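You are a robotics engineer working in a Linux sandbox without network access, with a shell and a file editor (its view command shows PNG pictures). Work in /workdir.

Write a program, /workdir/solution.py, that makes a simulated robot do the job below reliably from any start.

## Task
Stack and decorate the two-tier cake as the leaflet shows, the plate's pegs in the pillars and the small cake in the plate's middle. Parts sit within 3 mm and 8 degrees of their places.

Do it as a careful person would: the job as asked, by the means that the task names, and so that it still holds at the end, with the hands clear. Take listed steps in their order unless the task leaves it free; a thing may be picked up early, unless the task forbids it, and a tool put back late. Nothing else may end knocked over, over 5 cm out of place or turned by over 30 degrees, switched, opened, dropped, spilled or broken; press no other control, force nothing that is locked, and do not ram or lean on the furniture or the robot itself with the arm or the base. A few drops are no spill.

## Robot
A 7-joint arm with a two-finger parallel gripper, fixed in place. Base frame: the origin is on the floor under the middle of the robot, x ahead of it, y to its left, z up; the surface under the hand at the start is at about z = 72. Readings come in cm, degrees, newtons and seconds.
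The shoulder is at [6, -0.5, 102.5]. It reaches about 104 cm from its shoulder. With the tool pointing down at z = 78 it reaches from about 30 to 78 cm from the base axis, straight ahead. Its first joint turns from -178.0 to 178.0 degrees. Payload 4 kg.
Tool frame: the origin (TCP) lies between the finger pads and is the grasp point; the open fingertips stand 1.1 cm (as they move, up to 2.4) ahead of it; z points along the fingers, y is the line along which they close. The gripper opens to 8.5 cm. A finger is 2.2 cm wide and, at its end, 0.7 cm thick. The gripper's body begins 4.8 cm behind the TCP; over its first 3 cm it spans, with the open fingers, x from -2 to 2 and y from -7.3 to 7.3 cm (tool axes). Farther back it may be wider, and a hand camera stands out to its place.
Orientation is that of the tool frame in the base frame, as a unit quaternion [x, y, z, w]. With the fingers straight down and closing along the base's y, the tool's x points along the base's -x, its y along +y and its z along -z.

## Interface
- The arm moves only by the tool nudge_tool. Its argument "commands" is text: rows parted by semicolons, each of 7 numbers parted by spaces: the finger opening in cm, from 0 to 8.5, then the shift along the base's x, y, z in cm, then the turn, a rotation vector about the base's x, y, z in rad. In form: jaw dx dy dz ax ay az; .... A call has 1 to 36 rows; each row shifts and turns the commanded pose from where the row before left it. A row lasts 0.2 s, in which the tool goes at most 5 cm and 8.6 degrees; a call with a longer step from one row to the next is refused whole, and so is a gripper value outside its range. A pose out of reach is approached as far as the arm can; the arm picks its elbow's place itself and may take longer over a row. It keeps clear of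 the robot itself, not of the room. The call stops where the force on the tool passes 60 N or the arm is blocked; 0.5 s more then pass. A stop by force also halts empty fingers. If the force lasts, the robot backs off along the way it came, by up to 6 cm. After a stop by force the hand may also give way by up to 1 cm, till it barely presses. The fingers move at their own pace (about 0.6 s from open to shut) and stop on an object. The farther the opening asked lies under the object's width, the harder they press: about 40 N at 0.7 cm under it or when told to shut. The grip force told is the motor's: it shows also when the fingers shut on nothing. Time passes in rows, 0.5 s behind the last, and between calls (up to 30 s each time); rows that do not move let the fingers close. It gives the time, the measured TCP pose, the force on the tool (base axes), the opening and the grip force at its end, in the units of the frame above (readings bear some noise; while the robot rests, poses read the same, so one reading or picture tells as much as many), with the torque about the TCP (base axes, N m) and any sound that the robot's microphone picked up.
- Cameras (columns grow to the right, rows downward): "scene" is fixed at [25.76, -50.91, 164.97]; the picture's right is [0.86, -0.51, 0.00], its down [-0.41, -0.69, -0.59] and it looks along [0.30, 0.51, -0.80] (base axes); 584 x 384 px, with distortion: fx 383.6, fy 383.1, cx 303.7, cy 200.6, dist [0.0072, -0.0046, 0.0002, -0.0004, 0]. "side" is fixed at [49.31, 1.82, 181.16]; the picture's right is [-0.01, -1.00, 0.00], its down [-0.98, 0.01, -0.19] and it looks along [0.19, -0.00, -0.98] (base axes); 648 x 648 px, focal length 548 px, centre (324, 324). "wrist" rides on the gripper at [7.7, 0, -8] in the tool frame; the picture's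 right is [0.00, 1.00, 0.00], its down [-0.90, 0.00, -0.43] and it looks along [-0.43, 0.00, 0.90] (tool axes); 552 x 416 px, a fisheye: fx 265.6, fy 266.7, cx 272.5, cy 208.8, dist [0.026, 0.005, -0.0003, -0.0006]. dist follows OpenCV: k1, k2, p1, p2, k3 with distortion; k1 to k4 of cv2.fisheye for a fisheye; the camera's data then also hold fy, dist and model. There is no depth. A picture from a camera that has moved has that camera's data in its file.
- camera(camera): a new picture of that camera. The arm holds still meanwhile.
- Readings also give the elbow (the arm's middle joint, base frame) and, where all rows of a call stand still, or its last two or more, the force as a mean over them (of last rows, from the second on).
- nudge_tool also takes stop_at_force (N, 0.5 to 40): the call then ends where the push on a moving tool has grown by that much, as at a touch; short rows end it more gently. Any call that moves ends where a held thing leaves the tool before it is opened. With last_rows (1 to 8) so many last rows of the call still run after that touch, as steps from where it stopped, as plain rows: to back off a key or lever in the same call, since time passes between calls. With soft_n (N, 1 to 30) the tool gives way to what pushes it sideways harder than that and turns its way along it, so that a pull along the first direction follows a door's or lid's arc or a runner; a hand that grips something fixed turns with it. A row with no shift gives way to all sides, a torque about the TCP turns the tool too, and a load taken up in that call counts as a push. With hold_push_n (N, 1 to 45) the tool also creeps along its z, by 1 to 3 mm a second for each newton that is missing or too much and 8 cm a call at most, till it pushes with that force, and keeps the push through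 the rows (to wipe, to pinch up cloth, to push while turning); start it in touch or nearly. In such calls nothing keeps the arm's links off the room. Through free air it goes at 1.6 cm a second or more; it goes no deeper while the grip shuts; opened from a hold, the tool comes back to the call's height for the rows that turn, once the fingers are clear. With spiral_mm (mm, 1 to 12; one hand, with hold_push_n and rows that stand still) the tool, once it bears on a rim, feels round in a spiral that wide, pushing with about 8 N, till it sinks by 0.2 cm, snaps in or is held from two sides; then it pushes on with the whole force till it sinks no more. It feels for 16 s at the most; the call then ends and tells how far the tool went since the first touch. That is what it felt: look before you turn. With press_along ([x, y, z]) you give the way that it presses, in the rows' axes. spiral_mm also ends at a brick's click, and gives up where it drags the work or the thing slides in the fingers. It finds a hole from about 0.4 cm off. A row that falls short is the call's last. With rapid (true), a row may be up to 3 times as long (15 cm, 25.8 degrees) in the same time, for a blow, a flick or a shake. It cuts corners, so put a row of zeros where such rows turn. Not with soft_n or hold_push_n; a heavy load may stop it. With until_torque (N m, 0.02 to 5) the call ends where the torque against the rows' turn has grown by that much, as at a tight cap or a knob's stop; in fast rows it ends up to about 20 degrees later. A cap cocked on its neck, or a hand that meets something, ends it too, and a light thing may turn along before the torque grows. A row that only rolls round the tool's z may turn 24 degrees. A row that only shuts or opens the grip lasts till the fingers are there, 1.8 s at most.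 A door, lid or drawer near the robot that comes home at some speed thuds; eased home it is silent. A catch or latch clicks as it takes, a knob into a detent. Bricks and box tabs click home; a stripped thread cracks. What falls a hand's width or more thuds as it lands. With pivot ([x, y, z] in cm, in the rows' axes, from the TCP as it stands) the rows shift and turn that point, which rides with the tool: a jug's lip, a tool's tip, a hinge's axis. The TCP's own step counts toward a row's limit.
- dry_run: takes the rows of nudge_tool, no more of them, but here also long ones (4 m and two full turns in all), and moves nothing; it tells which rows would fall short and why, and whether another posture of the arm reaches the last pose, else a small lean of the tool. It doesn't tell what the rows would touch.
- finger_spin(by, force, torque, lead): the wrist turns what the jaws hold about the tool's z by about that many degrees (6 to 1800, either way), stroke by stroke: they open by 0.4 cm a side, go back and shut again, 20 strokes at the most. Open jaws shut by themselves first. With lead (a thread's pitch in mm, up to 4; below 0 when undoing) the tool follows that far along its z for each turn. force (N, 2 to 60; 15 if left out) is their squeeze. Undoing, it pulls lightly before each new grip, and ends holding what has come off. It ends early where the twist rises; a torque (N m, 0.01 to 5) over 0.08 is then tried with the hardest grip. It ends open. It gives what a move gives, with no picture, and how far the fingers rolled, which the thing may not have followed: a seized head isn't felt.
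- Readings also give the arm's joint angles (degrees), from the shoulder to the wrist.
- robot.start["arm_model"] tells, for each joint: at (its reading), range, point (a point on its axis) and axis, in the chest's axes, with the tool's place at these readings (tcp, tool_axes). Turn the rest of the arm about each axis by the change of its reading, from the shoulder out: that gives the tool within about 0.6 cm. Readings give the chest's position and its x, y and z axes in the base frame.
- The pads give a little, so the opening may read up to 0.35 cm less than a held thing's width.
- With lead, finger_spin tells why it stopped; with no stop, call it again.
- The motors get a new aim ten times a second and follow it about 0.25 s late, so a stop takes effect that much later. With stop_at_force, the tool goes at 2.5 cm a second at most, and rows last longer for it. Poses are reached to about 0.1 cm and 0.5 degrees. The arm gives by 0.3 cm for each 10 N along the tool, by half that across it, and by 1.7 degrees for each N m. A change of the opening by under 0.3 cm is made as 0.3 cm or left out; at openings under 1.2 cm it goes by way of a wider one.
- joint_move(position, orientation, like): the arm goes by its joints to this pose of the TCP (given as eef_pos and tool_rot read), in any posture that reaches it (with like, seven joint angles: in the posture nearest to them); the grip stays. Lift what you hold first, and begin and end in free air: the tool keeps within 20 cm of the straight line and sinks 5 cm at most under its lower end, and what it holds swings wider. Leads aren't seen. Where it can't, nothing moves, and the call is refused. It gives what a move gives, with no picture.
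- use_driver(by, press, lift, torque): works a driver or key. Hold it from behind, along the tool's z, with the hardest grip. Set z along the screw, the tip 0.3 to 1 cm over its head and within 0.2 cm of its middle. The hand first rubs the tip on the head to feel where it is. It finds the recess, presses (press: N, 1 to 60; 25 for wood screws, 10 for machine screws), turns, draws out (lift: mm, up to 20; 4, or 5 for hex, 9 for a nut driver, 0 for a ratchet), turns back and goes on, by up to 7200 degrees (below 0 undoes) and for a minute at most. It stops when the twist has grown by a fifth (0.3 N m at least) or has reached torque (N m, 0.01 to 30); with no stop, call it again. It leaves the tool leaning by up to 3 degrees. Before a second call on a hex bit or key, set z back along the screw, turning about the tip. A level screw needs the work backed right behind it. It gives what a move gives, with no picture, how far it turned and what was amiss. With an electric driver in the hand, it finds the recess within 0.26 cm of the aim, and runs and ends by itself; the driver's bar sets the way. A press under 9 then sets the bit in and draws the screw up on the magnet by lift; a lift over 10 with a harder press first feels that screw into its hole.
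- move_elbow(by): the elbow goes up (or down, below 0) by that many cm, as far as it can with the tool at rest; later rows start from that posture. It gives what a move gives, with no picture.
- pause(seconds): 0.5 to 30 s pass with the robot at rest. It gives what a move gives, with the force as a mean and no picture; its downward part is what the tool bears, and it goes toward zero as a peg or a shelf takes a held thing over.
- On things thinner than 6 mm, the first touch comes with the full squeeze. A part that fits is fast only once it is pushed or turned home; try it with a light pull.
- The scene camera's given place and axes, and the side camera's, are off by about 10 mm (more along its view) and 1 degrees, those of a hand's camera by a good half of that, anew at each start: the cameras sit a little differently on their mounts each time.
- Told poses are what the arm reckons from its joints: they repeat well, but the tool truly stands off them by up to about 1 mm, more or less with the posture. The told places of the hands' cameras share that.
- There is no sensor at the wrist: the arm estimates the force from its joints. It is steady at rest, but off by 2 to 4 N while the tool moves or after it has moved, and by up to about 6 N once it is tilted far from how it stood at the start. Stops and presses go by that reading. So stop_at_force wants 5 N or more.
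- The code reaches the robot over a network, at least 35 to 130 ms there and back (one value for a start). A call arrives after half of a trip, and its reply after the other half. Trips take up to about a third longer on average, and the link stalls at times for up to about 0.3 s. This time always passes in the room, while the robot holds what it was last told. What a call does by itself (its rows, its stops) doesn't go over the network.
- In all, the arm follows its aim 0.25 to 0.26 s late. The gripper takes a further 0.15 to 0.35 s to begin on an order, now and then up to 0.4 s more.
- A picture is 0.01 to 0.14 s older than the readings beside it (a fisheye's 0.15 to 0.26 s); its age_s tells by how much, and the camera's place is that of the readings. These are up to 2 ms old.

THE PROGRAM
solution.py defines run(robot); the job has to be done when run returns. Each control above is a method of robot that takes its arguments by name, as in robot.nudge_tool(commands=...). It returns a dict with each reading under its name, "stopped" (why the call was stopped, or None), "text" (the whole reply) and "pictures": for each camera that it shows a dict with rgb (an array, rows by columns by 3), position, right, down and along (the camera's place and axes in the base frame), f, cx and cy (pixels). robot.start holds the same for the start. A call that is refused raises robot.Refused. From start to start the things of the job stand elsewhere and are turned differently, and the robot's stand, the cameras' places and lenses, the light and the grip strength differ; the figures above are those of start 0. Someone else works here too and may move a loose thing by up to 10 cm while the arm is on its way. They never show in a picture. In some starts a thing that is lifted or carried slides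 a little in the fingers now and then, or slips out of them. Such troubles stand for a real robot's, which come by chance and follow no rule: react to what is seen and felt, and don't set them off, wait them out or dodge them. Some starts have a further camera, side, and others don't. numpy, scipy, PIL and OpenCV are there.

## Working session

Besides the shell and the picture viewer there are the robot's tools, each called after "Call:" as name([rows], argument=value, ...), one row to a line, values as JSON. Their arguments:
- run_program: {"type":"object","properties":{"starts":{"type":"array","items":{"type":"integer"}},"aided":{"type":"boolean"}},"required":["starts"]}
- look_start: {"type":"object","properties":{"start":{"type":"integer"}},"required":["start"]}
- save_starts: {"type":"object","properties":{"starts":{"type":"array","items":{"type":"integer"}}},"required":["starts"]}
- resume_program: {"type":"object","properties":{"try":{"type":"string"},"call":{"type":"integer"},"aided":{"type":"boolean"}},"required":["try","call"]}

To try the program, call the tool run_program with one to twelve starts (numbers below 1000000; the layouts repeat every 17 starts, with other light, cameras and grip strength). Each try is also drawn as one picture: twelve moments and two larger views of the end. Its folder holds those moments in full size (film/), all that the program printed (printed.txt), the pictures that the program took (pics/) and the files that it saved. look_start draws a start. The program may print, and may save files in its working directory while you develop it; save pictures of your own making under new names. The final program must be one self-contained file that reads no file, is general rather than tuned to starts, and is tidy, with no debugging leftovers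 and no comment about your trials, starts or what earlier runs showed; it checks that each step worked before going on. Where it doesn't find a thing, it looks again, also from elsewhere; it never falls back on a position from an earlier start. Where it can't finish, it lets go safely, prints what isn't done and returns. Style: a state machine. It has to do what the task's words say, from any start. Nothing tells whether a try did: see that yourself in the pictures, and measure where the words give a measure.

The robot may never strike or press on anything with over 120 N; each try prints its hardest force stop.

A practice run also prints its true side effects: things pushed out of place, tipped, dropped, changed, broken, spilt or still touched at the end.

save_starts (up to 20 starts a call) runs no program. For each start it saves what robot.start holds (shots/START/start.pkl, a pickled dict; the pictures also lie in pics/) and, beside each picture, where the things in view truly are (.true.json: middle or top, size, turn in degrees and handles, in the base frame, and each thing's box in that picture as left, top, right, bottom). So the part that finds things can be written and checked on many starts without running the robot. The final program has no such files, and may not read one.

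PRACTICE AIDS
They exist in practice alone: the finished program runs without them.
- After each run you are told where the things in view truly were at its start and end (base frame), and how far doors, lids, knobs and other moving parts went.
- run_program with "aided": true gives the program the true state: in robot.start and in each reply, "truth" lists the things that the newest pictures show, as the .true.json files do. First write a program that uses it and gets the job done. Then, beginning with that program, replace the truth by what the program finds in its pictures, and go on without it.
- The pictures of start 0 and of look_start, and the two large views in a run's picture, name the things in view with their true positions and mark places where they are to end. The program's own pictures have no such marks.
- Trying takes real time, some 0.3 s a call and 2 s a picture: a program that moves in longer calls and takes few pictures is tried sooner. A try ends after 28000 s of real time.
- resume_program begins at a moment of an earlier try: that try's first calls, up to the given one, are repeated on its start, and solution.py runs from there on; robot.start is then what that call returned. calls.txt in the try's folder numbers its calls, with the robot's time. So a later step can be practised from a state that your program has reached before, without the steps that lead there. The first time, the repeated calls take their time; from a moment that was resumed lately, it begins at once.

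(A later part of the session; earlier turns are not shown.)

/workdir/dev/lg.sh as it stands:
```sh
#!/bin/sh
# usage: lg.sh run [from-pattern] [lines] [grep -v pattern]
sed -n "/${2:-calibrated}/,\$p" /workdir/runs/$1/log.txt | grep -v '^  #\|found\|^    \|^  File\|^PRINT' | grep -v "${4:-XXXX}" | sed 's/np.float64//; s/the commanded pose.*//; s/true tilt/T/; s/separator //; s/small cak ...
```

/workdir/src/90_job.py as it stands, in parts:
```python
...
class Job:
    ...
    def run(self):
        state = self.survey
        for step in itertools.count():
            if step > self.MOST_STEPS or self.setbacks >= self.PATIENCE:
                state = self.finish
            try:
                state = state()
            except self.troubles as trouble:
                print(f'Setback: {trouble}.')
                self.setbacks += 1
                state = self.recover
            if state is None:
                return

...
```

```bash
cd /workdir && for r in runs/044_* runs/042_*; do echo "$r: $(grep -h Setback $r/printed.txt | sort | uniq -c | sed 's/Setback: //' | tr -s ' ' | tr '\n' ';')"; done; cat src/70_pincher.py src/74_plate.py
```

```text
runs/044_start60: 
runs/044_start61:  1 the arm stopped on its way (the force on the tool passed its limit at 60 N (the readings are from after the stop); the commanded pose is now the measured one).; 3 the pillar has slid in the fingers.; 2 the plate and its pegs are not seen between the fingers.;
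runs/044_start62: 
runs/044_start63:  2 the fingers met something beside the pillar.; 1 the hand met something beside the small cake.; 1 the heart misses its hole.; 1 the pillar has slid in the fingers.; 1 the rose has slid in the fingers.; 1 the small cake is not seen between the fingers.; 2 the wreath has slid in the fingers.;
runs/044_start64:  1 the heart has slid in the fingers.; 1 the heart has slipped out.; 1 the heart misses its hole.; 1 the plate has slid in the fingers.; 1 the small cake is not seen on the plate.;
runs/044_start65:  1 there is no clear way to a pose.;
runs/044_start66: 
runs/044_start67:  1 the pillar has slid in the fingers.;
runs/044_start76:  1 the heart has slid in the fingers.;
runs/042_start51:  1 the hand met something beside the small cake.; 1 the heart has slid in the fingers.; 1 the pillar does not go in.; 1 the wreath has slid in the fingers.;
runs/042_start52: 
runs/042_start53:  1 the arm stopped on its way (the held thing left the tool; the commanded pose is now the measured one).; 1 the fingers missed the wreath.; 1 the heart misses its hole.; 1 the pillar does not go in.; 1 the pillar has slid in the fingers.; 1 the wreath does not go in.; 1 the wreath has slid in the fingers.; 1 there is no clear way to a pose.;
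runs/042_start54: 
runs/042_start55:  1 the rose is not where it was.; 8 there is no clear way to a pose.;
runs/042_start56:  2 the pillar has slid in the fingers.; 1 the plate has slid in the fingers.;
runs/042_start57:  1 the pillar does not go in.;
runs/042_start58:  3 the fingers met something beside the heart.; 1 the heart misses its hole.;
runs/042_start59:  3 the large cake is not where it was.; 1 the pillar does not go in.; 1 the pillar does not sit in its place.; 7 the pillar has slid in the fingers.; 1 the pillar is not where it was.;


@dataclass
class Grip:
    """A way to pinch a part across its axis; the camera is on the side of the part's top."""
    height: float           # where on the axis
    slant: float            # degrees by which the fingers point down the axis
    width: float
    cost: float = 0.0
    aside: float = 0.0      # how far the pinched spot lies from the pads' middle, towards the camera

    def pose(self, turn):
        R = axes(heading(turn, self.slant), heading(turn, self.slant - 90))
        return Pose(self.height * UP - R @ [self.aside, 0, fingertip(self.width) - 1.1], R)

    def bite(self, pose):
        """How far inside the pads' rim the pinched spot lies, with the tool at a pose in the part's frame."""
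        x, _, z = pose.inverse()(self.height * UP)
        return min(fingertip(self.width) - z, PAD_HALF_WIDTH - abs(x))


GRIPS = {
    PILLAR: [Grip(4.8, 0, 1.76), Grip(5.5, 0, 1.76), Grip(4.1, 0, 1.76, 0.4), Grip(5.4, -7, 1.76, 0.3),
             Grip(4.8, 12, 1.76, 0.1), Grip(4.6, 30, 1.76, 1.0), Grip(2.3, 0, 2.3, 1.2), Grip(0.9, 0, 1.0, 1.5),
             Grip(7.4, 0, 2.3, 1.5, -0.7)] + [Grip(7.4, slant, 2.3, 1.2) for slant in (-10, 0, 30, 60, 90)],
    ROSE: [Grip(3.4, slant, 3.57, abs(slant - 100) / 50) for slant in (15, 30, 50, 70, 90, 100, 110)],
    WREATH: [Grip(0.8, slant, 5.6, (90 - slant) / 40, -(90 - slant) / 60) for slant in (90, 80, 70, 60)],
    HEART: [Grip(6.25, slant, 4.2, (slant / 40) ** 2, float(np.clip((slant + 6) / 30, -0.55, 0.55)))
            for slant in (-18, -6, 5, 15, 30, 50)] + [Grip(2.2, slant, 1.6, 1.5) for slant in (-25, -6, 15)],
}
PRESS = {PILLAR: 0.8, ROSE: 0.8, WREATH: 0.6, HEART: 0.8}


def raised(tool, gaps, normal, floor):
    """The tool slid in the plane between its fingers till they stand above a floor at these openings."""
    balls = np.vstack([finger_balls(gap) for gap in gaps])
    lowest = (tool(balls[:, :3]) @ normal - balls[:, 3]).min()
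    way = normal - tool.y * (tool.y @ normal)
    return tool.moved(way * max(floor - lowest, 0) / max(way @ normal, 0.2))


def backed(tool, distance):
    return tool.moved(-distance * tool.z)


@dataclass
class Pick:
    """A planned pick: the grip, the tool in the part's frame and the opening to come with."""
    grip: Grip
    pose: Pose
    opening: float
    cost: float


class Pincher(Handler):
    """Handles the rose, the pillars, the wreath and the heart."""
    APPROACH = 7.0
    PROBES = (0, 0, 0.25, -0.25, 0, 0.45, -0.45)    # how far ahead of its place the heart is tried, one after the other

    def __init__(self, arm, scene, eyes):
        super().__init__(arm, scene, eyes)
        self.grip = None        # how the part is pinched
        self.references = []    # views that show it in its measured hold
        self.probes = 0         # how often the heart has been tried on the cake

    def _tool_for(self, part, pick):
        tool = part.pose * pick.pose
        floor = self.scene.floor_under(tool([0, 0, fingertip(pick.grip.width)]))
        return raised(tool, [pick.grip.width, pick.opening], UP, floor + 0.12)

    def _seat_costs(self, part, hold, width, seats):
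        """The tracks (hover, seat, retreat) that put a part held so at each seat, and their costs."""
        tools = [seat * hold.inverse() for seat in seats]
        tracks = [[tool.moved(4 * UP - 2 * level(tool.z)), tool, backed(tool, 2.5), backed(tool, 6)] for tool in tools]
        edge_on = np.array([abs(seat.x[0]) for seat in seats]) * (part.kind is HEART)
        return tracks, self.arm.rate(tracks, self.scene.solids(part), hand_balls(width + 1.2), 0.05, 0.6) + edge_on

    def plan(self, part, to_place):
        """The best pick of a part, or None; with to_place, one from which it can be put in its place."""
        kind, picks = part.kind, []
        turns = azimuth_of(-UP @ part.pose.R) + np.arange(0, 360, 10)
        if kind is WREATH:
            turns = range(18, 360, 36)
        elif kind is HEART:
            turns = (90, -90) if part.pose.z[2] > 0.8 else turns[:1]
        for grip in GRIPS[kind]:
            pose, placing = grip.pose(0), 0.0
            if to_place:
                pose = raised(pose, [grip.width], UP, 0.3 if kind is WREATH else SPIGOT + 0.4)
                hold = (yawed(turns[0]) * pose).inverse()
                placing = self._seat_costs(part, hold, grip.width, self.scene.seats(kind))[1].min()
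            picks += [Pick(grip, yawed(turn) * pose, grip.width + slack, grip.cost + placing + 0.4 * (slack < 1))
                      for turn in turns for slack in (1.5, 0.8)
                      if np.isfinite(placing) and (part.pose.R @ heading(turn, grip.slant))[2] < 0.1]
        best = None
        for opening in {pick.opening for pick in picks}:
            group = [pick for pick in picks if pick.opening == opening]
            costs = self._pick_costs(part, group, hand_balls(opening))
            for index in cheapest(costs, 1):
                if best is None or costs[index] < best.cost:
                    best = group[index]
                    best.cost = costs[index]
        return best

    def _pick_costs(self, part, picks, balls):
        """The fingers may brush loose pillars aside, but nothing else; a pick that failed is not readily repeated."""
        scene = self.scene
        yielding = [other for other in scene.loose(PILLAR) if other is not part and other.pose.z[2] < 0.8]
        solids = scene.things(part, *yielding) + [lambda points, solid=solid: 0.4 + 0.5 * solid(points)
                                                  for other in yielding for solid in PILLAR.solids(other.pose)]
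        tools = [self._tool_for(part, pick) for pick in picks]
        tracks = [[backed(tool, back) for back in (self.APPROACH, 2, 1, 0)] + [tool.moved(4 * UP)] for tool in tools]
        costs = self.arm.rate(tracks, solids, balls, 0.05, 0.7)
        for index, (pick, tool) in enumerate(zip(picks, tools)):
            bite = pick.grip.bite(part.pose.inverse() * tool)
            costs[index] += pick.cost + 3 * abs(tool.y[2]) + 3 * self._repeats(tool, 0.6)
            costs[index] += 4 * max(0.8 - bite, 0) ** 2 if bite > 0.1 else np.inf
        return np.where(hand_clearance(scene.room(), tools, balls) > 0.05, costs, np.inf)

    def easiest(self, parts):
        return min(parts, key=lambda part: getattr(self.plan(part, True), 'cost', np.inf)) if parts[1:] else parts[0]

    def take(self, part, to_place):
        arm, scene = self.arm, self.scene
        views = self.eyes.locate(part)
        pick = to_place and self.plan(part, True) or self.plan(part, False)
        if pick is None:
            raise Setback(f'the {part.kind.name} cannot be reached')
        arm.set_jaw(pick.opening)
        tool = self._tool_for(part, pick)
        arm.travel([backed(tool, self.APPROACH), tool, tool.moved(4 * UP)], scene.solids())
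        self._confirm_still_there(part, views)
        tool = self._tool_for(part, pick)
        self.tried.append(tool)
        arm.line(backed(tool, 3.5), 10)
        if arm.creep([backed(tool, left) for left in (1.2, 0.4, 0)], (0, 0, fingertip(pick.grip.width)), 2, 9) > 0.3:
            raise Setback(f'the fingers met something beside the {part.kind.name}')
        if not arm.pinch(pick.grip.width, PRESS[part.kind]):
            arm.set_jaw(pick.opening)
            raise Setback(f'the fingers missed the {part.kind.name}')
        self.grip = pick.grip
        self._holding(part, arm.pose.inverse() * part.pose)
        arm.way_out = tool.moved(6 * UP)
        arm.line(tool.moved(3 * UP), 4)
        arm.line(arm.way_out, 10)

    def measure(self):
        """Show the held part against the bare board and fit it there."""
        arm, kind = self.arm, self.scene.held.kind
        tools = [Pose(R=R) for turn in (0, 60, -60)
                 for R in (spin(UP, turn) @ arm.pose.R, axes(heading(turn, 70), heading(turn)))]
        points = self.hold(np.vstack([circle(radius, z, 4) for radius, *ends in kind.drums for z in ends]))
        view = self.eyes.look_from(*self.eyes.show_over_board(tools, points))
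        if not arm.grips():
            raise Setback(f'the {kind.name} has slipped out')
        best = self._fit_hold(view)
        if best is None:
            raise Setback(f'the {kind.name} is not seen between the fingers')
        self._holding(self.scene.held, best)
        self.references = [view]

    def _fit_hold(self, view):
        """The hold that a view confirms, the nearer to the expected one the better; None if there is none."""
        kind, best, best_merit = self.scene.held.kind, None, 0.5
        leeway = np.array({ROSE: [0.4, 0.08, 0.4, 2, 10, 15], WREATH: [0.4, 0.08, 0.4, 2, 10, 5],
                           HEART: [0.4, 0.2, 0.4, 5, 10, 5], PILLAR: [0.4, 0.08, 0.4, 2, 10, 0.001]}[kind])
        twists = {ROSE: [spin(UP, 24), spin(UP, -24)], HEART: [spin(EY, 10), spin(EY, -10)]}.get(kind, [])
        pinched = self.grip.height * UP
        for tilt, slide in itertools.product((0, 15, -15, 30, -30, 50, -50), (0, 0.8, -0.8)):
            for twist in (np.eye(3), *twists):
                guess = self.hold.turned(spin(EY, tilt), self.hold(pinched))
                guess = view.tool * guess.moved(slide * guess.z) * Pose().turned(twist, pinched)
                frame = axes(guess.z, np.cross(view.tool.y, guess.z))
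                pose, shares = fit(kind, guess, [view], leeway, frame, (14, 9, 5, 3, 2.5))
                hold = view.tool.inverse() * pose
                merit = shares[0] - min(angle_between(hold.z, self.hold.z) / 100, 0.15)
                if merit > best_merit:
                    best, best_merit = hold, merit
            if best_merit > 0.72:
                break
        return best

    def _has_shifted(self, view, pixels):
        return all(drift(self.scene.held.kind, self.hold, before, view) > pixels for before in self.references)

    def put(self):
        """Put the held part in its place; False if this hold does not allow that."""
        arm, scene, eyes, part = self.arm, self.scene, self.eyes, self.scene.held
        if part.kind is PILLAR and self.hold(self.grip.height * UP)[2] > fingertip(arm.gap) - 0.3:
            return False        # it is barely between the pads
        if part.kind is HEART and self.probes:
            eyes.measure_top_tier()
        tracks, costs = self._seat_costs(part, self.hold, arm.gap, scene.seats(part.kind))
        if not cheapest(costs, 1):
            return False
        index = arm.travel_to_best(tracks, costs, scene.solids())
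        view = eyes.look()
        if not eyes.confirms_tower(view):
            if not eyes.confirms_tower(eyes.look_at(scene.large.top, 26, ignore=scene.parts)):
                eyes.find_tower()
                raise Setback('the large cake is not where it was')
            arm.travel(tracks[index], scene.solids())
            view = eyes.look()
        if self._has_shifted(view, 1.2):
            raise Setback(f'the {part.kind.name} has slid in the fingers')
        self.references.append(view)
        seat = scene.seats(part.kind)[index]
        tool = seat * self.hold.inverse()
        arm.way_out = tool.moved((1.7 if part.kind is WREATH else 3.5) * UP)
        arm.line(arm.way_out, 6)
        if part.kind is WREATH:
            left = arm.lower(tool, self.hold.p, (1.2, 0.6, 0.1))
        elif part.kind is HEART:
            left = arm.lower(self._enter_hole(tool), self.hold.p, (0.7, 0.1))
        else:
            left = self._insert(tool)
        if self._has_shifted(eyes.look(), 7) or left > 0.3:
            raise Setback(f'the {part.kind.name} does not go in')
        part.pose, part.placed, self.resting = seat, True, True
        return True

    def _insert(self, tool):
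        """Lower a spigot into its hole, going on where it only rubs; gives how far short it ends."""
        arm = self.arm
        left = arm.lower(tool, self.hold.p, (3.0, 2.6, 2.2, 1.5, 0.8, 0.1))
        for _ in range(2):
            inside = left < SPIGOT - 0.5
            if left < 0.25 or not inside and arm.force[2] > 2 or self._has_shifted(self.eyes.look(), 4):
                break
            left = arm.lower(tool, self.hold.p, (left / 2, 0.1), force=12 if inside else 6)
        return left

    def _enter_hole(self, tool):
        """Put the heart's tip a little way in; a tip that misses presses the soft cake, and the wreath on it, down."""
        arm = self.arm
        goal = tool.moved(self.PROBES[self.probes % len(self.PROBES)] * np.cross(tool.y, UP))
        self.probes += 1
        arm.lower(goal, self.hold.p, (3.0, 2.6, 2.2))
        before = self.eyes.look()
        left = arm.lower(goal, self.hold.p, (1.7, 1.35))
        if sinking(self.scene.placed(WREATH)[0].pose, before, self.eyes.look()) > 0.22 or left > 0.25:
            raise Setback('the heart misses its hole')
        return goal

    def park(self):
        """Lay the held part on a free spot of the board."""
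        arm, scene, part = self.arm, self.scene, self.scene.held
        for drop in (0.15, 0.7, 1.4):
            rests = [part.kind.resting((middle + drop) * UP, 0, tilt) * yawed(roll)
                     for tilt, middle, _ in part.kind.rests
                     for roll in range(0, 360 if tilt else 1, 180 if part.kind is HEART else 30)]
            rests = sorted(rests, key=lambda rest: (rest * self.hold.inverse()).z[2])[:2]
            seats = [upright(spot, yaw) * rest
                     for spot in scene.free_spots() for yaw in range(0, 360, 30) for rest in rests]
            tracks, costs = self._seat_costs(part, self.hold, arm.gap, seats)
            if cheapest(costs, 1):
                break
        index = arm.travel_to_best(tracks, costs, scene.solids())
        arm.line(tracks[index][1].moved(UP), 6)
        arm.lower(tracks[index][1], self.hold.p, (0.4, 0), 0.8)
        part.pose, self.resting = seats[index].moved(-drop * UP), True

    def let_go(self):
        arm = self.arm
        arm.way_out = backed(arm.pose, 6)
        arm.set_jaw(self.grip.width + 1.2)
        self.forget()
        arm.rest()
        arm.line(backed(arm.pose, 2.5), 4)
        arm.line(arm.way_out, 10)


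class PlateTongs(Handler):
    """Handles the plate: one finger goes under its rim and one over it."""
    ATTEMPTS = 2
    OPENING, THICKNESS = 1.4, 0.5
    RADIUS, REACH = 6.8, 6.05       # from the plate's middle to its rim, and to the fingertips that hold it
    # The steps of a pick: over the rim, beside it, low, under it, and three of lifting. Each tells how far the
    # lower fingertip is past the rim, how far above its working height, and the tool's pitch.
    FROM_BOARD = ((-3, 6, 32), (-1.2, 1.5, 32), (-1.2, 0, 32), (1.6, 0, 32),
                  (1.6, 2, 24), (1.6, 5, 15), (1.6, 10, 0))
    FROM_PILLARS = ((-5, 2, 0), (-1.2, 1.5, 0), (-1.2, -0.2, 0), (0.75, -0.2, 0),
                    (0.75, 1, 0), (0.75, 2, 0), (0.75, 4, 0))

    def __init__(self, arm, scene, eyes):
        super().__init__(arm, scene, eyes)
        self.way_back = None    # the poses by which the plate was lifted off the board, from the last to the first
        self.lifted = None      # the level tool pose in which its last pick ended
        self.yaw = None         # how it was turned when it was last laid down; its pegs don't show on the board

    @staticmethod
    def _lies_low(plate):
        return plate.pose.p[2] < BOARD_TOP + 3

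    def _track(self, plate, azimuth, roll):
        way, steps = heading(azimuth), self.FROM_BOARD if self._lies_low(plate) else self.FROM_PILLARS
        rim = plate.pose(PEG * UP) - self.RADIUS * way
        rim[2] += (plate.pose.z @ way) * self.RADIUS - 0.24
        rim[2] = max(rim[2], self.scene.floor_under(rim + 1.2 * way) + 0.76)
        lower_tip = np.array([0, 0, fingertip(self.OPENING)])
        return [Pose(rim + past * way + over * UP + self.OPENING / 2 * heading(azimuth, pitch - 90),
                     axes(heading(azimuth, pitch), roll * heading(azimuth + 90))) * Pose(-lower_tip)
                for past, over, pitch in steps]

    def _nominal_hold(self, lifted, yaw):
        """The hold of a plate that is turned so, with the tool level."""
        middle = lifted([0, 0, fingertip(self.THICKNESS) + self.REACH])
        return lifted.inverse() * upright(middle - (PEG + self.THICKNESS / 2) * UP, yaw)

    def _seat_costs(self, part, hold):
        """The tracks (hover, seat, retreat) that put the plate on the pillars, and their costs."""
        tools = [seat * hold.inverse() for seat in self.scene.seats(PLATE)]
        tracks = [[tool.moved(3 * UP), tool, tool.moved(-4 * unit(level(tool.z))), tool.moved(-8 * unit(level(tool.z)))]
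                  for tool in tools]
        return tracks, self.arm.rate(tracks, self.scene.solids(part), hand_balls(self.THICKNESS), 0.22, 0.8)

    def _prospect(self, part, track):
        """The mean cost of going on from a pick to the pillars, for the turns that the plate may have, and that way."""
        yaws = [self.yaw] if self.yaw is not None else azimuth_of(track[-1].z) + np.array([-22, 0, 22])
        prospects, ways = [], []
        for yaw in yaws:
            ends, costs = self._seat_costs(part, self._nominal_hold(track[-1], yaw))
            whole = [track + level_way(track[-1], end[0], 0, long_way, 7) + end for end in ends for long_way in (0, 1)]
            costs = self.arm.strain(whole, self.scene.solids())[0] + np.repeat(costs, 2)
            prospects.append(min(8, costs.min()))
            ways.append(whole[costs.argmin()] if costs.min() < 8 else track)
        return np.mean(prospects), ways[np.argmin(prospects)]

    def _pushing_cost(self, part, azimuth):
        """The fingers shove the plate a little; if something stops it, it gets too deep between them."""
        if not self._lies_low(part):
            return 0.0
        scene, pushed = self.scene, [part.pose.moved(far * heading(azimuth)) for far in (0, 0.7, 1.4)]
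        room = hand_clearance(scene.things(part), pushed, PLATE.balls(Pose()))
        edge = overhang(scene.board, pushed[-1].p) - max(overhang(scene.board, part.pose.p), -5.5)
        return 3 * (room[1:] < min(room[0], 0.2)).sum() + np.clip(edge, 0, 1)

    def take(self, part, to_place):
        arm, scene = self.arm, self.scene
        views = self.eyes.locate(part)
        ways = list(itertools.product(range(0, 360, 10), (1, -1)))
        tracks = [self._track(part, *way) for way in ways]
        costs = arm.rate(tracks, scene.things(part), hand_balls(self.OPENING), 0.3, 1.5)
        for index in np.flatnonzero(np.isfinite(costs)):
            costs[index] += self._pushing_cost(part, ways[index][0]) + 2 * self._repeats(tracks[index][0], 4)
            prospect, tracks[index] = self._prospect(part, tracks[index])
            costs[index] += prospect
        arm.set_jaw(self.OPENING)
        way = ways[arm.travel_to_best(tracks, costs, scene.solids())]
        self._confirm_still_there(part, views)
        over, near, low, deep, *lifts = self._track(part, *way)
        self.tried.append(over)
        self.yaw, self.lifted = None, lifts[-1]
        if self._lies_low(part):
            self.way_back = lifts[::-1] + [deep]
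        tip = (0, 0, fingertip(self.OPENING))
        arm.line(near, 8)
        arm.lower(low, tip, (0.8, 0.3, 0), 0.8)
        arm.line(arm.aim.moved(deep.p - low.p), 1.5)
        arm.set_jaw(0)
        if not self.holds():
            arm.set_jaw(self.OPENING)
            arm.line(low, 3)
            raise Setback('the fingers missed the plate')
        self._holding(part, self._nominal_hold(self.lifted, 0))
        arm.way_out = self.lifted
        for pose, speed in zip(lifts, (2, 2.5, 4)):
            arm.line(pose, speed)

    def _fit_discs(self, view, holds, least):
        """The poses of the plate near these holds that the outline of its disc confirms, the likeliest first."""
        leeway = np.array([0.3, 0.15, 0.05, 3, 0.001, 3])
        fits = [fit(DISC, view.tool * hold, [view], leeway, view.tool.R, (9, 6, 4, 2.5)) for hold in holds]
        merits = np.array([shares[0] - 0.015 * number for number, (_, shares) in enumerate(fits)])
        return [fits[number][0] for number in np.argsort(-merits) if fits[number][1][0] > least]

    def _tipped(self, hold, angle):
        """A hold with the plate's far side lifted by an angle, as it is when the pads have less of its rim."""
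        side = np.sign(hold.z[1])
        return hold.turned(spin(EX, -side * angle), fingertip(self.THICKNESS) * UP).moved(0.033 * max(angle, 0) * UP)

    @staticmethod
    def _fit_pegs(view, discs):
        """One of the discs, turned so that its pegs cover what shows beside it against the board; None if in doubt."""
        covered = np.max([silhouette(view, DISC, disc) for disc in discs], axis=0)
        evidence = (1 - cv2.dilate(covered, np.ones((3, 3), np.uint8))) * view.open * (1 - 2 * view.shading(is_green))
        turns = np.tile(np.arange(90), len(discs))
        poses = [disc * yawed(turn) for disc in discs for turn in range(90)]
        scores = np.array([(silhouette(view, PLATE, pose) * evidence).sum() for pose in poses])
        best = scores.argmax()
        if scores[best] < max(scores[np.abs(wrap(turns - turns[best], 90)) > 8].max(), 0) + 35:
            return None
        return fit(PLATE, poses[best], [view], np.array([0.3, 0.2, 0.1, 3, 3, 2]), view.tool.R, (4, 3, 2.5))[0]

    def measure(self):
        """Let the plate hang over the bare board, where its pegs show, and fit it there."""
        arm, scene = self.arm, self.scene
        azimuth = azimuth_of(np.cross(arm.pose.x, UP) * np.sign(arm.pose.y[2]))
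        tools = [Pose(R=axes(heading(azimuth + turn, pitch), spin(UP, turn) @ arm.pose.x))
                 for turn in (0, 40, -40, 80, -80) for pitch in (70, 50)]
        poses, costs = self.eyes.show_over_board(tools, self.hold(circle(5, 0, 8)), (11, 14))
        tracks = [[pose] for pose in poses]
        costs = costs + arm.rate(tracks, scene.solids(), arm.balls(), 1.5, 3)
        if arm.glide_to_best(tracks, costs, scene.solids()) is None:
            raise Setback('the plate cannot be shown to the camera')
        view = self.eyes.look()
        if not arm.grips():
            raise Setback('the plate has slipped out')
        level_hold = self._nominal_hold(self.lifted, 0)
        level_hold = level_hold.moved((self.hold.p - level_hold.p)[0] * EX)
        discs = self._fit_discs(view, [self._tipped(level_hold, angle) for angle in (0, 3, -3, 6, -6, 9)], 0.88)
        pose = self._fit_pegs(view, discs) if discs else None
        if pose is None:
            raise Setback('the plate and its pegs are not seen between the fingers')
        self._holding(scene.held, view.tool.inverse() * pose)

    def put(self):
        arm, scene, eyes, part = self.arm, self.scene, self.eyes, self.scene.held
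        index = arm.glide_to_best(*self._seat_costs(part, self.hold), scene.solids())
        if index is None:
            return False
        view = eyes.look()
        if self._tower_has_moved(view):
            return False
        discs = self._fit_discs(view, [self.hold], 0.45)
        if not discs or abs((arm.pose.inverse() * discs[0])(UP)[0] - self.hold(UP)[0]) > 0.22:
            raise Setback('the plate has slid in the fingers')
        seat = scene.seats(PLATE)[index]
        tool = seat * self.hold.inverse()
        arm.way_out = tool.moved(3 * UP)
        arm.line(tool.moved(2.2 * UP), 3)
        left = arm.lower(tool, self.hold.p, (1.7, 1.2, 0.6, 0.05))
        discs = self._fit_discs(eyes.look(), [self._tipped(self.hold, angle) for angle in (0, 6, -6, 12, -12)], 0.45)
        if left > 0.3 or not discs or discs[0].p[2] > seat.p[2] + 0.75:
            raise Setback('the pegs do not go into the pillars')
        part.pose, part.placed, self.resting = seat, True, True
        return True

    def park(self):
        """Lay the plate back where it was taken from the board."""
        arm, part = self.arm, self.scene.held
        back = [pose * yawed(0 if pose.y[2] * self.lifted.y[2] > 0 else 180) for pose in self.way_back]
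        if arm.glide_to_best([back], [0.0], self.scene.solids()) is None:
            raise Setback('the plate cannot be laid down')
        hanging = arm.pose * self.hold
        self.yaw = azimuth_of(hanging.x)
        for pose, speed in zip(back[1:], (4, 2.5, 2)):
            arm.line(pose, speed)
        part.pose, self.resting = upright(level(hanging.p) + BOARD_TOP * UP, self.yaw), True

    def let_go(self):
        arm = self.arm
        away = -unit(level(arm.pose.z))
        arm.way_out = arm.pose.moved(8 * away + UP)
        arm.set_jaw(self.OPENING)
        self.forget()
        arm.rest()
        arm.line(arm.pose.moved(2.5 * away), 2.5)
        arm.line(arm.way_out, 8)
```

```bash
cd /workdir && sh dev/sb.sh 044_start65 "no clear way" 12 6; echo ------; sh dev/sb.sh 042_start55 "no clear way" 6 3 2; cat dev/sb.sh dev/build.sh
```

```text
fit wreath pics [116] shares [0.96] moved [-0.07 -0.07 -0.07] turn 0.1 at [51.83 -7.56 93.09] tilt 0 err [-0.07 0.04 -0.01] T 0 yaw -26.0
top tier miss [0.11 0.07] at [51.75 -7.59 89.9] tilt 0 err [-0.05 0.01 0.1] T 0 yaw -155.0 [array([0.08, 0.03])]
push to [51.9 -7.5 87.25] 32
creep left 0.05 (-2,-3,1) (-3,-3,2) [-1.3 -1.4 -0.1] None
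fit plate pics [117] shares [0.91] moved [-0.03 -0.02 0.16] turn 0.0 at [51.87 -7.52 86.67] tilt 0 err [-0.23 -0.02 0.27] T 0 yaw 90.0
fit wreath pics [117] shares [0.99] moved [0.02 0.01 -0.04] turn 0.6 at [51.97 -7.47 93.12] tilt 0 err [-0.03 0.03 0.02] T 0 yaw -26.0
top tier miss [-0.06 -0.05] at [51.89 -7.48 89.9] tilt 0 err [-0.01 0.02 0.1] T 0 yaw -155.0 [array([0.08, 0.01])]
== choose at 758
== take heart [64.14 -21.89 77.08] call 759 pic 118
fit heart pics [118, 119] shares [0.88 0.78] moved [-0.14 -0.02 -0.29] turn 3.0 at [64. -21.91 76.79] tilt 1 err [-0.1 0.09 -0.11] T 0 yaw -90.0
NOT flat at [64. -21.91 76.79] tilt 1 err [-0.1 0.09 -0.11] T 0 yaw -90.0
plan heart [64. -21.91 76.79] True (6.25, 30, 5.7, (2.33))
SETBACK there is no clear way to a pose
== recover heart [64. -21.91 76.79] call 773 pic 120
== survey heart [64. -21.91 76.79] call 773 pic 120
fit large cake pics [122, 123, 125, 124] shares [0.9 0.53 0.56 0.54] moved [0.03 0.12 0.09] turn 0.0 at [51.97 -7.39 76.98] tilt 0 err [-0.03 0.11 0.18] T 0 yaw -90.0
== choose at 800
== take heart [64.14 -21.89 76.9] call 801 pic 126
fit heart pics [126, 127] shares [0.93 0.82] moved [-0.1 -0.03 -0.11] turn 2.3 at [64.04 -21.92 76.78] tilt 1 err [-0.06 0.08 -0.12] T 0 yaw -90.0
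------
fit large cake pics [91, 90, 88, 92] shares [0.97 0.59 0.75 0.48] moved [0.07 0.04 0.03] turn 0.3 at [64.99 2.21 76.87] tilt 0 err [-0.01 -0.09 0.07] T 0 yaw 95.0
== choose at 614
== centre small [65.08 2.26 89.85] call 616 pic 94
fit plate pics [94] shares [1.] moved [0.01 0.01 -0.01] turn 0.0 at [64.92 2.23 86.44] tilt 0 err [0.02 -0.07 0.04] T 0 yaw 95.0
top tier miss [-0.18 -0.04] at [65.1 2.27 89.85] tilt 0 err [-0. -0.03 0.05] T 0 yaw 57.0 []
push to [64.87 2.22 87.2] -169
SETBACK there is no clear way to a pose
== recover small [65.1 2.27 89.85] call 622 pic 95
== survey small [65.1 2.27 89.85] call 622 pic 95
fit large cake pics [97, 98, 95, 99] shares [0.98 0.95 0.62 0.58] moved [0.1 0.08 0.15] turn 0.3 at [65.03 2.26 77.] tilt 0 err [0.03 -0.04 0.2] T 0 yaw 95.0
== choose at 644
== centre small [65.1 2.27 89.85] call 646 pic 101
fit plate pics [101] shares [1.] moved [-0.01 0.01 0.] turn 0.0 at [64.91 2.24 86.46] tilt 0 err [0.01 -0.06 0.06] T 0 yaw 95.0
top tier miss [-0.15 -0.03] at [65.06 2.28 89.85] tilt 0 err [-0.04 -0.02 0.05] T 0 yaw 57.0 []
push to [64.86 2.23 87.2] -168
SETBACK there is no clear way to a pose
== recover small [65.06 2.28 89.85] call 652 pic 102
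== survey small [65.06 2.28 89.85] call 652 pic 102
fit large cake pics [104, 105, 106, 107] shares [0.94 0.96 0.6 0.47] moved [0.09 0.11 0.12] turn 0.2 at [65.01 2.31 76.97] tilt 0 err [0.01 0.01 0.17] T 0 yaw 95.0
#!/bin/sh
# usage: sb.sh run pattern before [after] [max]
sh /workdir/dev/lg.sh $1 calibrated 5000 | grep -B${3:-4} -A${4:-0} -m${5:-9} "SETBACK.*$2"
#!/bin/sh
cd /workdir && cat src/*.py dev/spy.py dev/hooks.py "$@" > solution.py && python3 -m py_compile solution.py && wc -l solution.py
```

```bash
cd /workdir && sed -n 50,200p src/40_parts.py; cat src/50_sight.py
```

```text
def heart_half(side):
    rim = np.vstack([circle(1.03, count=24)[:, :2] + (1.05, 6.29), [(0, 3.85)]])
    return np.array([(side * x, y, z) for x, z in rim for y in (-0.32, 0.32)])


@dataclass(eq=False)
class Kind:
    """What is known beforehand about a sort of part."""
    name: str
    pieces: list                 # convex pieces that make its silhouette
    drums: list                  # (radius, low, high) of the cylinders that bound it
    rests: tuple = ()            # (tilt, height of its middle, height of its widest level) on a flat top
    period: float = 0.0          # degrees after which its upright look repeats; 0 if it is round
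    holders: tuple = ()          # the holders that it may stand in
    colour: object = is_pale
    tint: tuple = WHITE

    @property
    def height(self):
        return max(high for _, _, high in self.drums)

    @property
    def size(self):
        return max(self.height, 2 * max(radius for radius, _, _ in self.drums))

    def middle(self, pose):
        return pose([0, 0, self.height / 2])

    def resting(self, middle, yaw, tilt):
        R = spin(UP, yaw) @ spin(EX, tilt)
        return Pose(middle - R[:, 2] * self.height / 2, R)

    def solids(self, pose):
        if self is HEART:
            return [cylinder(pose, *drum) for drum in self.drums[:2]] + [box(pose, (-2.1, -0.3, 4.6), (2.1, 0.3, 7.3))]
        return [cylinder(pose, *drum) for drum in self.drums]

    def balls(self, pose):
        """Balls that roughly fill the part."""
        balls = []
        for radius, low, high in self.drums:
            size = min(radius, (high - low) / 2)
            for z in np.linspace(low + size, high - size, math.ceil((high - low) / size / 2 + 0.2)):
                balls += [(*point, size) for point in pose(circle(radius - size, z, 1 if radius - size < 0.2 else 16))]
        return np.array(balls)


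HOLDER = Kind('holder', [lathe((1.15, 0), (1.15, 2.25))], [(1.15, 0, 2.25)])
LARGE = Kind('large cake',
             [lathe((10.5, 0), (10.5, 0.6), count=72), lathe((8.5, 0.6), (8.5, 7.2), (8.0, 7.72), count=72)],
             [(10.5, 0, 0.7), (9.0, 0, 2.2), (8.55, 0, LARGE_HEIGHT)], [(0, LARGE_HEIGHT / 2, 7.4)])
SMALL = Kind('small cake',
             [lathe((5.26, 0), (5.26, 0.42), count=48), lathe((4.77, 0), (4.77, 4.89), (4.44, 5.31), count=48)],
             [(5.3, 0, 0.9), (4.8, 0, 5.3)], [(0, 2.65, 5.0)])
PLATE = Kind('separator plate',
             [lathe((6.7, 1.0), (6.79, 1.25), (6.79, 1.51), count=72)]
             + [lathe((0.17, 0), (0.4, 0.45), (0.4, 1.0), count=12) + place for place in HOLES[1:]],
             [(6.8, 1.0, 1.5)], [(0, 0.75, 1.5)])
DISC = replace(PLATE, pieces=PLATE.pieces[:1])
PILLAR = Kind('pillar',
              [lathe((0.3, 0), (0.5, 0.35), (0.5, 2)), lathe((1.15, 2), (1.15, 2.5), (0.88, 2.8)),
               lathe((0.86, 2), (0.86, 8)), lathe((1.15, 6.86), (1.15, 8))],
              [(0.5, 0, 2), (1.15, 2, 2.6), (0.9, 2, 8), (1.15, 6.8, 8)], [(90.5, 1.15, 1.15)], holders=(2, 3, 4, 5))
ROSE = Kind('rose',
            [np.vstack([circle(2.09, 3.83, 5), lathe((1.27, 2.3), (1.6, 3.0), (1.43, 4.23), (0.97, 4.71))]),
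             lathe((0.1, 0), (0.26, 0.5), (0.26, 1.9), count=12)],
            [(0.3, 0, 2), (1.85, 2, 4.1), (1.3, 4, 4.7)], [(0, 2.35, 3.7), (60, 1.3, 1.9)], 72,
            colour=is_red, tint=RED)
WREATH = Kind('wreath', [lathe((0.54, 0.8), (0.59, 1.03), count=12) + place for place in circle(2.21, count=10)],
              [(2.8, 0, 1.2)], [(0, 0.6, 1.0)], 36, colour=is_pink, tint=RED)
HEART = Kind('heart',
             [lathe((0.1, 0), (0.22, 0.5), (0.22, 4.2), count=12), lathe((0.74, 1.98), (0.74, 2.32)),
              heart_half(1), heart_half(-1)],
             [(0.25, 0, 4.8), (0.8, 2, 2.35), (2.1, 5.2, 7.3)], [(96, 0.75, 0.7)], 180, holders=(1,),
             colour=is_gold, tint=GOLD)


# ---------------------------------------------------------------------- measuring in pictures

def outline(view, pieces, pose, spacing=3.0):
    """Points (part frame) along a part's silhouette in a view, and the outward normals there."""
    hulls, points, normals, owners = [], [], [], []
    for number, piece in enumerate(pieces):
        pixels = view.project(pose(piece))
        order = cv2.convexHull(pixels.astype(np.float32), returnPoints=False)[:, 0]
        corners, hull = piece[order], pixels[order]
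        sides = np.roll(hull, -1, 0) - hull
        outward = unit(sides[:, ::-1] * [1, -1])
        ends = np.cumsum(norm(sides))
        along = np.arange(spacing / 2, ends[-1], spacing)
        side = np.searchsorted(ends, along)
        share = ((ends[side] - along) / norm(sides)[side])[:, None]
        points.append(corners[side] * share + np.roll(corners, -1, 0)[side] * (1 - share))
        normals.append(outward[side])
        owners.append(np.full(len(side), number))
        hulls.append((outward, (outward * hull).sum(1)))
    points, normals, owners = np.vstack(points), np.vstack(normals), np.concatenate(owners)
    beside = view.project(pose(points)) + 2 * normals
    free = view.shows(pose(points))
    for number, (outward, limits) in enumerate(hulls):
        free &= (owners == number) | ((beside @ outward.T - limits).max(1) > 0.5)
    return points[free], normals[free]


def edges(image, pixels, normals, reach):
    """How far along each normal the image falls off most clearly, and by how much it falls there."""
    offsets = np.arange(-reach - 2, reach + 2.1, 0.5)
    across = normals[:, None, ::-1] * [1, -1]
    line = pixels[:, None] + offsets[:, None] * normals[:, None]
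    profile = sum(sample(image, line + aside * across) for aside in (-1, 0, 1)) / 3
    fall, offsets = profile[:, :-6] - profile[:, 6:], offsets[3:-3]
    peaks = (fall[:, 1:-1] >= fall[:, :-2]) & (fall[:, 1:-1] >= fall[:, 2:])
    best = 1 + (peaks * fall[:, 1:-1] * np.exp(-0.5 * (offsets[1:-1] / reach) ** 2)).argmax(1)
    index = np.arange(len(pixels))
    before, at, after = (fall[index, best + step] for step in (-1, 0, 1))
    shift = np.clip(0.25 * (after - before) / np.maximum(2 * at - before - after, 1e-3), -0.25, 0.25)
    return offsets[best] + shift, at * peaks[index, best - 1]


def fit(kind, guess, views, leeway, frame=None, reaches=(8, 5, 3, 2.5)):
    """Move a guessed pose till the part's silhouette lies on the edges in the views.

    leeway: how far it may plausibly shift along and turn about the frame's axes (cm, degrees).
    Gives the pose and the share of the silhouette that edges confirm in each view.
    """
    frame = np.eye(3) if frame is None else frame
    middle = kind.middle(guess)

    def placed(change):
        shift, turn = frame @ (change * leeway)[:3], frame @ np.radians(change * leeway)[3:]
        return guess.turned(Rotation.from_rotvec(turn).as_matrix(), middle).moved(shift)

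    def misses(change):
        pose = placed(change)
        return np.concatenate([((view.project(pose(points)) - marks) * normals).sum(1)
                               for view, points, normals, marks, _ in found])

    change, images = np.zeros(6), [(view.rgb @ np.float32(kind.tint).T).max(-1) for view in views]
    for reach in reaches:
        found = []
        for view, image in zip(views, images):
            points, normals = outline(view, kind.pieces, placed(change))
            pixels = view.project(placed(change)(points))
            offsets, falls = edges(image, pixels, normals, reach)
            found.append((view, points, normals, pixels + offsets[:, None] * normals, np.clip(falls / 15 - 0.4, 0, 1)))
        clarity = np.concatenate([entry[-1] for entry in found])
        for _ in range(3):
            miss = misses(change)
            slopes = np.column_stack([(misses(change + 1e-3 * step) - miss) * 1e3 for step in np.eye(6)])
            weights = clarity / (1 + (miss / (0.3 * reach)) ** 2) / (0.5 * reach) ** 2
            change -= np.linalg.solve((slopes.T * weights) @ slopes + np.eye(6), (slopes.T * weights) @ miss + change)
    confirmed = (np.abs(misses(change)) < 1.5) & (clarity > 0.4)
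    by_view = np.split(confirmed, np.cumsum([len(entry[1]) for entry in found])[:-1])
    return placed(change), np.array([hits.mean() if len(hits) > 8 else 0.0 for hits in by_view])


def silhouette(view, kind, pose):
    mask = np.zeros(view.open.shape, np.uint8)
    for piece in kind.pieces:
        cv2.fillConvexPoly(mask, cv2.convexHull(view.project(pose(piece)).round().astype(np.int32)), 1)
    return mask


def drift(kind, hold, before, after, reach=14):
    """By how many pixels a held part has shifted between two views; infinite if it is not found again."""
    mask = cv2.dilate(silhouette(before, kind, before.tool * hold), np.ones((5, 5), np.uint8)) * before.open
    left, top, width, height = cv2.boundingRect(mask.astype(np.uint8))
    window = np.s_[top:top + height, left:left + width]
    old, new = (np.sqrt(norm(np.concatenate([cv2.Sobel(view.rgb, -1, *way) for way in ((1, 0), (0, 1))], -1)))
                for view in (before, after))
    around = np.pad(new, reach)[top:top + height + 2 * reach, left:left + width + 2 * reach]
    score = np.nan_to_num(cv2.matchTemplate(around, old[window], cv2.TM_CCOEFF_NORMED, mask=mask[window]))
    best = np.unravel_index(score.argmax(), score.shape)
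    return norm(np.subtract(best, reach)) if score[best] > 0.33 else np.inf


def sinking(wreath, before, after):
    """By how much the wreath at a pose has sunk between two views."""
    points = np.vstack([wreath(circle(radius, 1.0, 90)) for radius in np.arange(1.6, 2.9, 0.1)])
    points = points[before.sample(before.shading(is_pink), points) > 0.3]
    if len(points) < 100:
        raise Setback('the wreath is not seen')
    depths = np.arange(-0.2, 1.2, 0.05)
    changes = norm(after.sample(after.rgb, points - depths[:, None, None] * UP) - before.sample(before.rgb, points))
    return depths[np.minimum(changes, 60).mean(1).argmin()]


def round_marks(marked, points, roundness):
    """The centres of the small round patches of a mask over a grid of level points."""
    step, centres = norm(points[1, 0] - points[0, 0]), []
    for contour in cv2.findContours(marked.astype(np.uint8), cv2.RETR_LIST, cv2.CHAIN_APPROX_NONE)[0]:
        moments = cv2.moments(contour)
        radius = step * math.sqrt(moments['m00'] / math.pi)
        if 0.25 < radius < 0.9 and step * cv2.minEnclosingCircle(contour)[1] < roundness * radius:
            centres.append(points[0, 0] + step * np.array([moments['m01'], moments['m10'], 0]) / moments['m00'])
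    return np.reshape(centres, (-1, 3))


def dark_dots(view, middle, half):
    """The holes in a pale level surface around a point."""
    points = grid(Pose(middle), half, half, 0.04)
    shade = view.sample(view.rgb[..., 1], points)
    ground = cv2.morphologyEx(cv2.blur(shade, (5, 5)), cv2.MORPH_CLOSE, np.ones((55, 55), np.uint8))
    return round_marks((shade < 0.72 * ground) & (ground > 130), points, 1.3)


def pink_rings(view, middle, half):
    """The pink rims of holes in a level surface around a point."""
    points = grid(Pose(middle), half, half, 0.04)
    red, green, _ = cv2.split(view.sample(view.rgb, points))
    return round_marks(red - green > 0.12 * (red + green + 30), points, 1.6)
```

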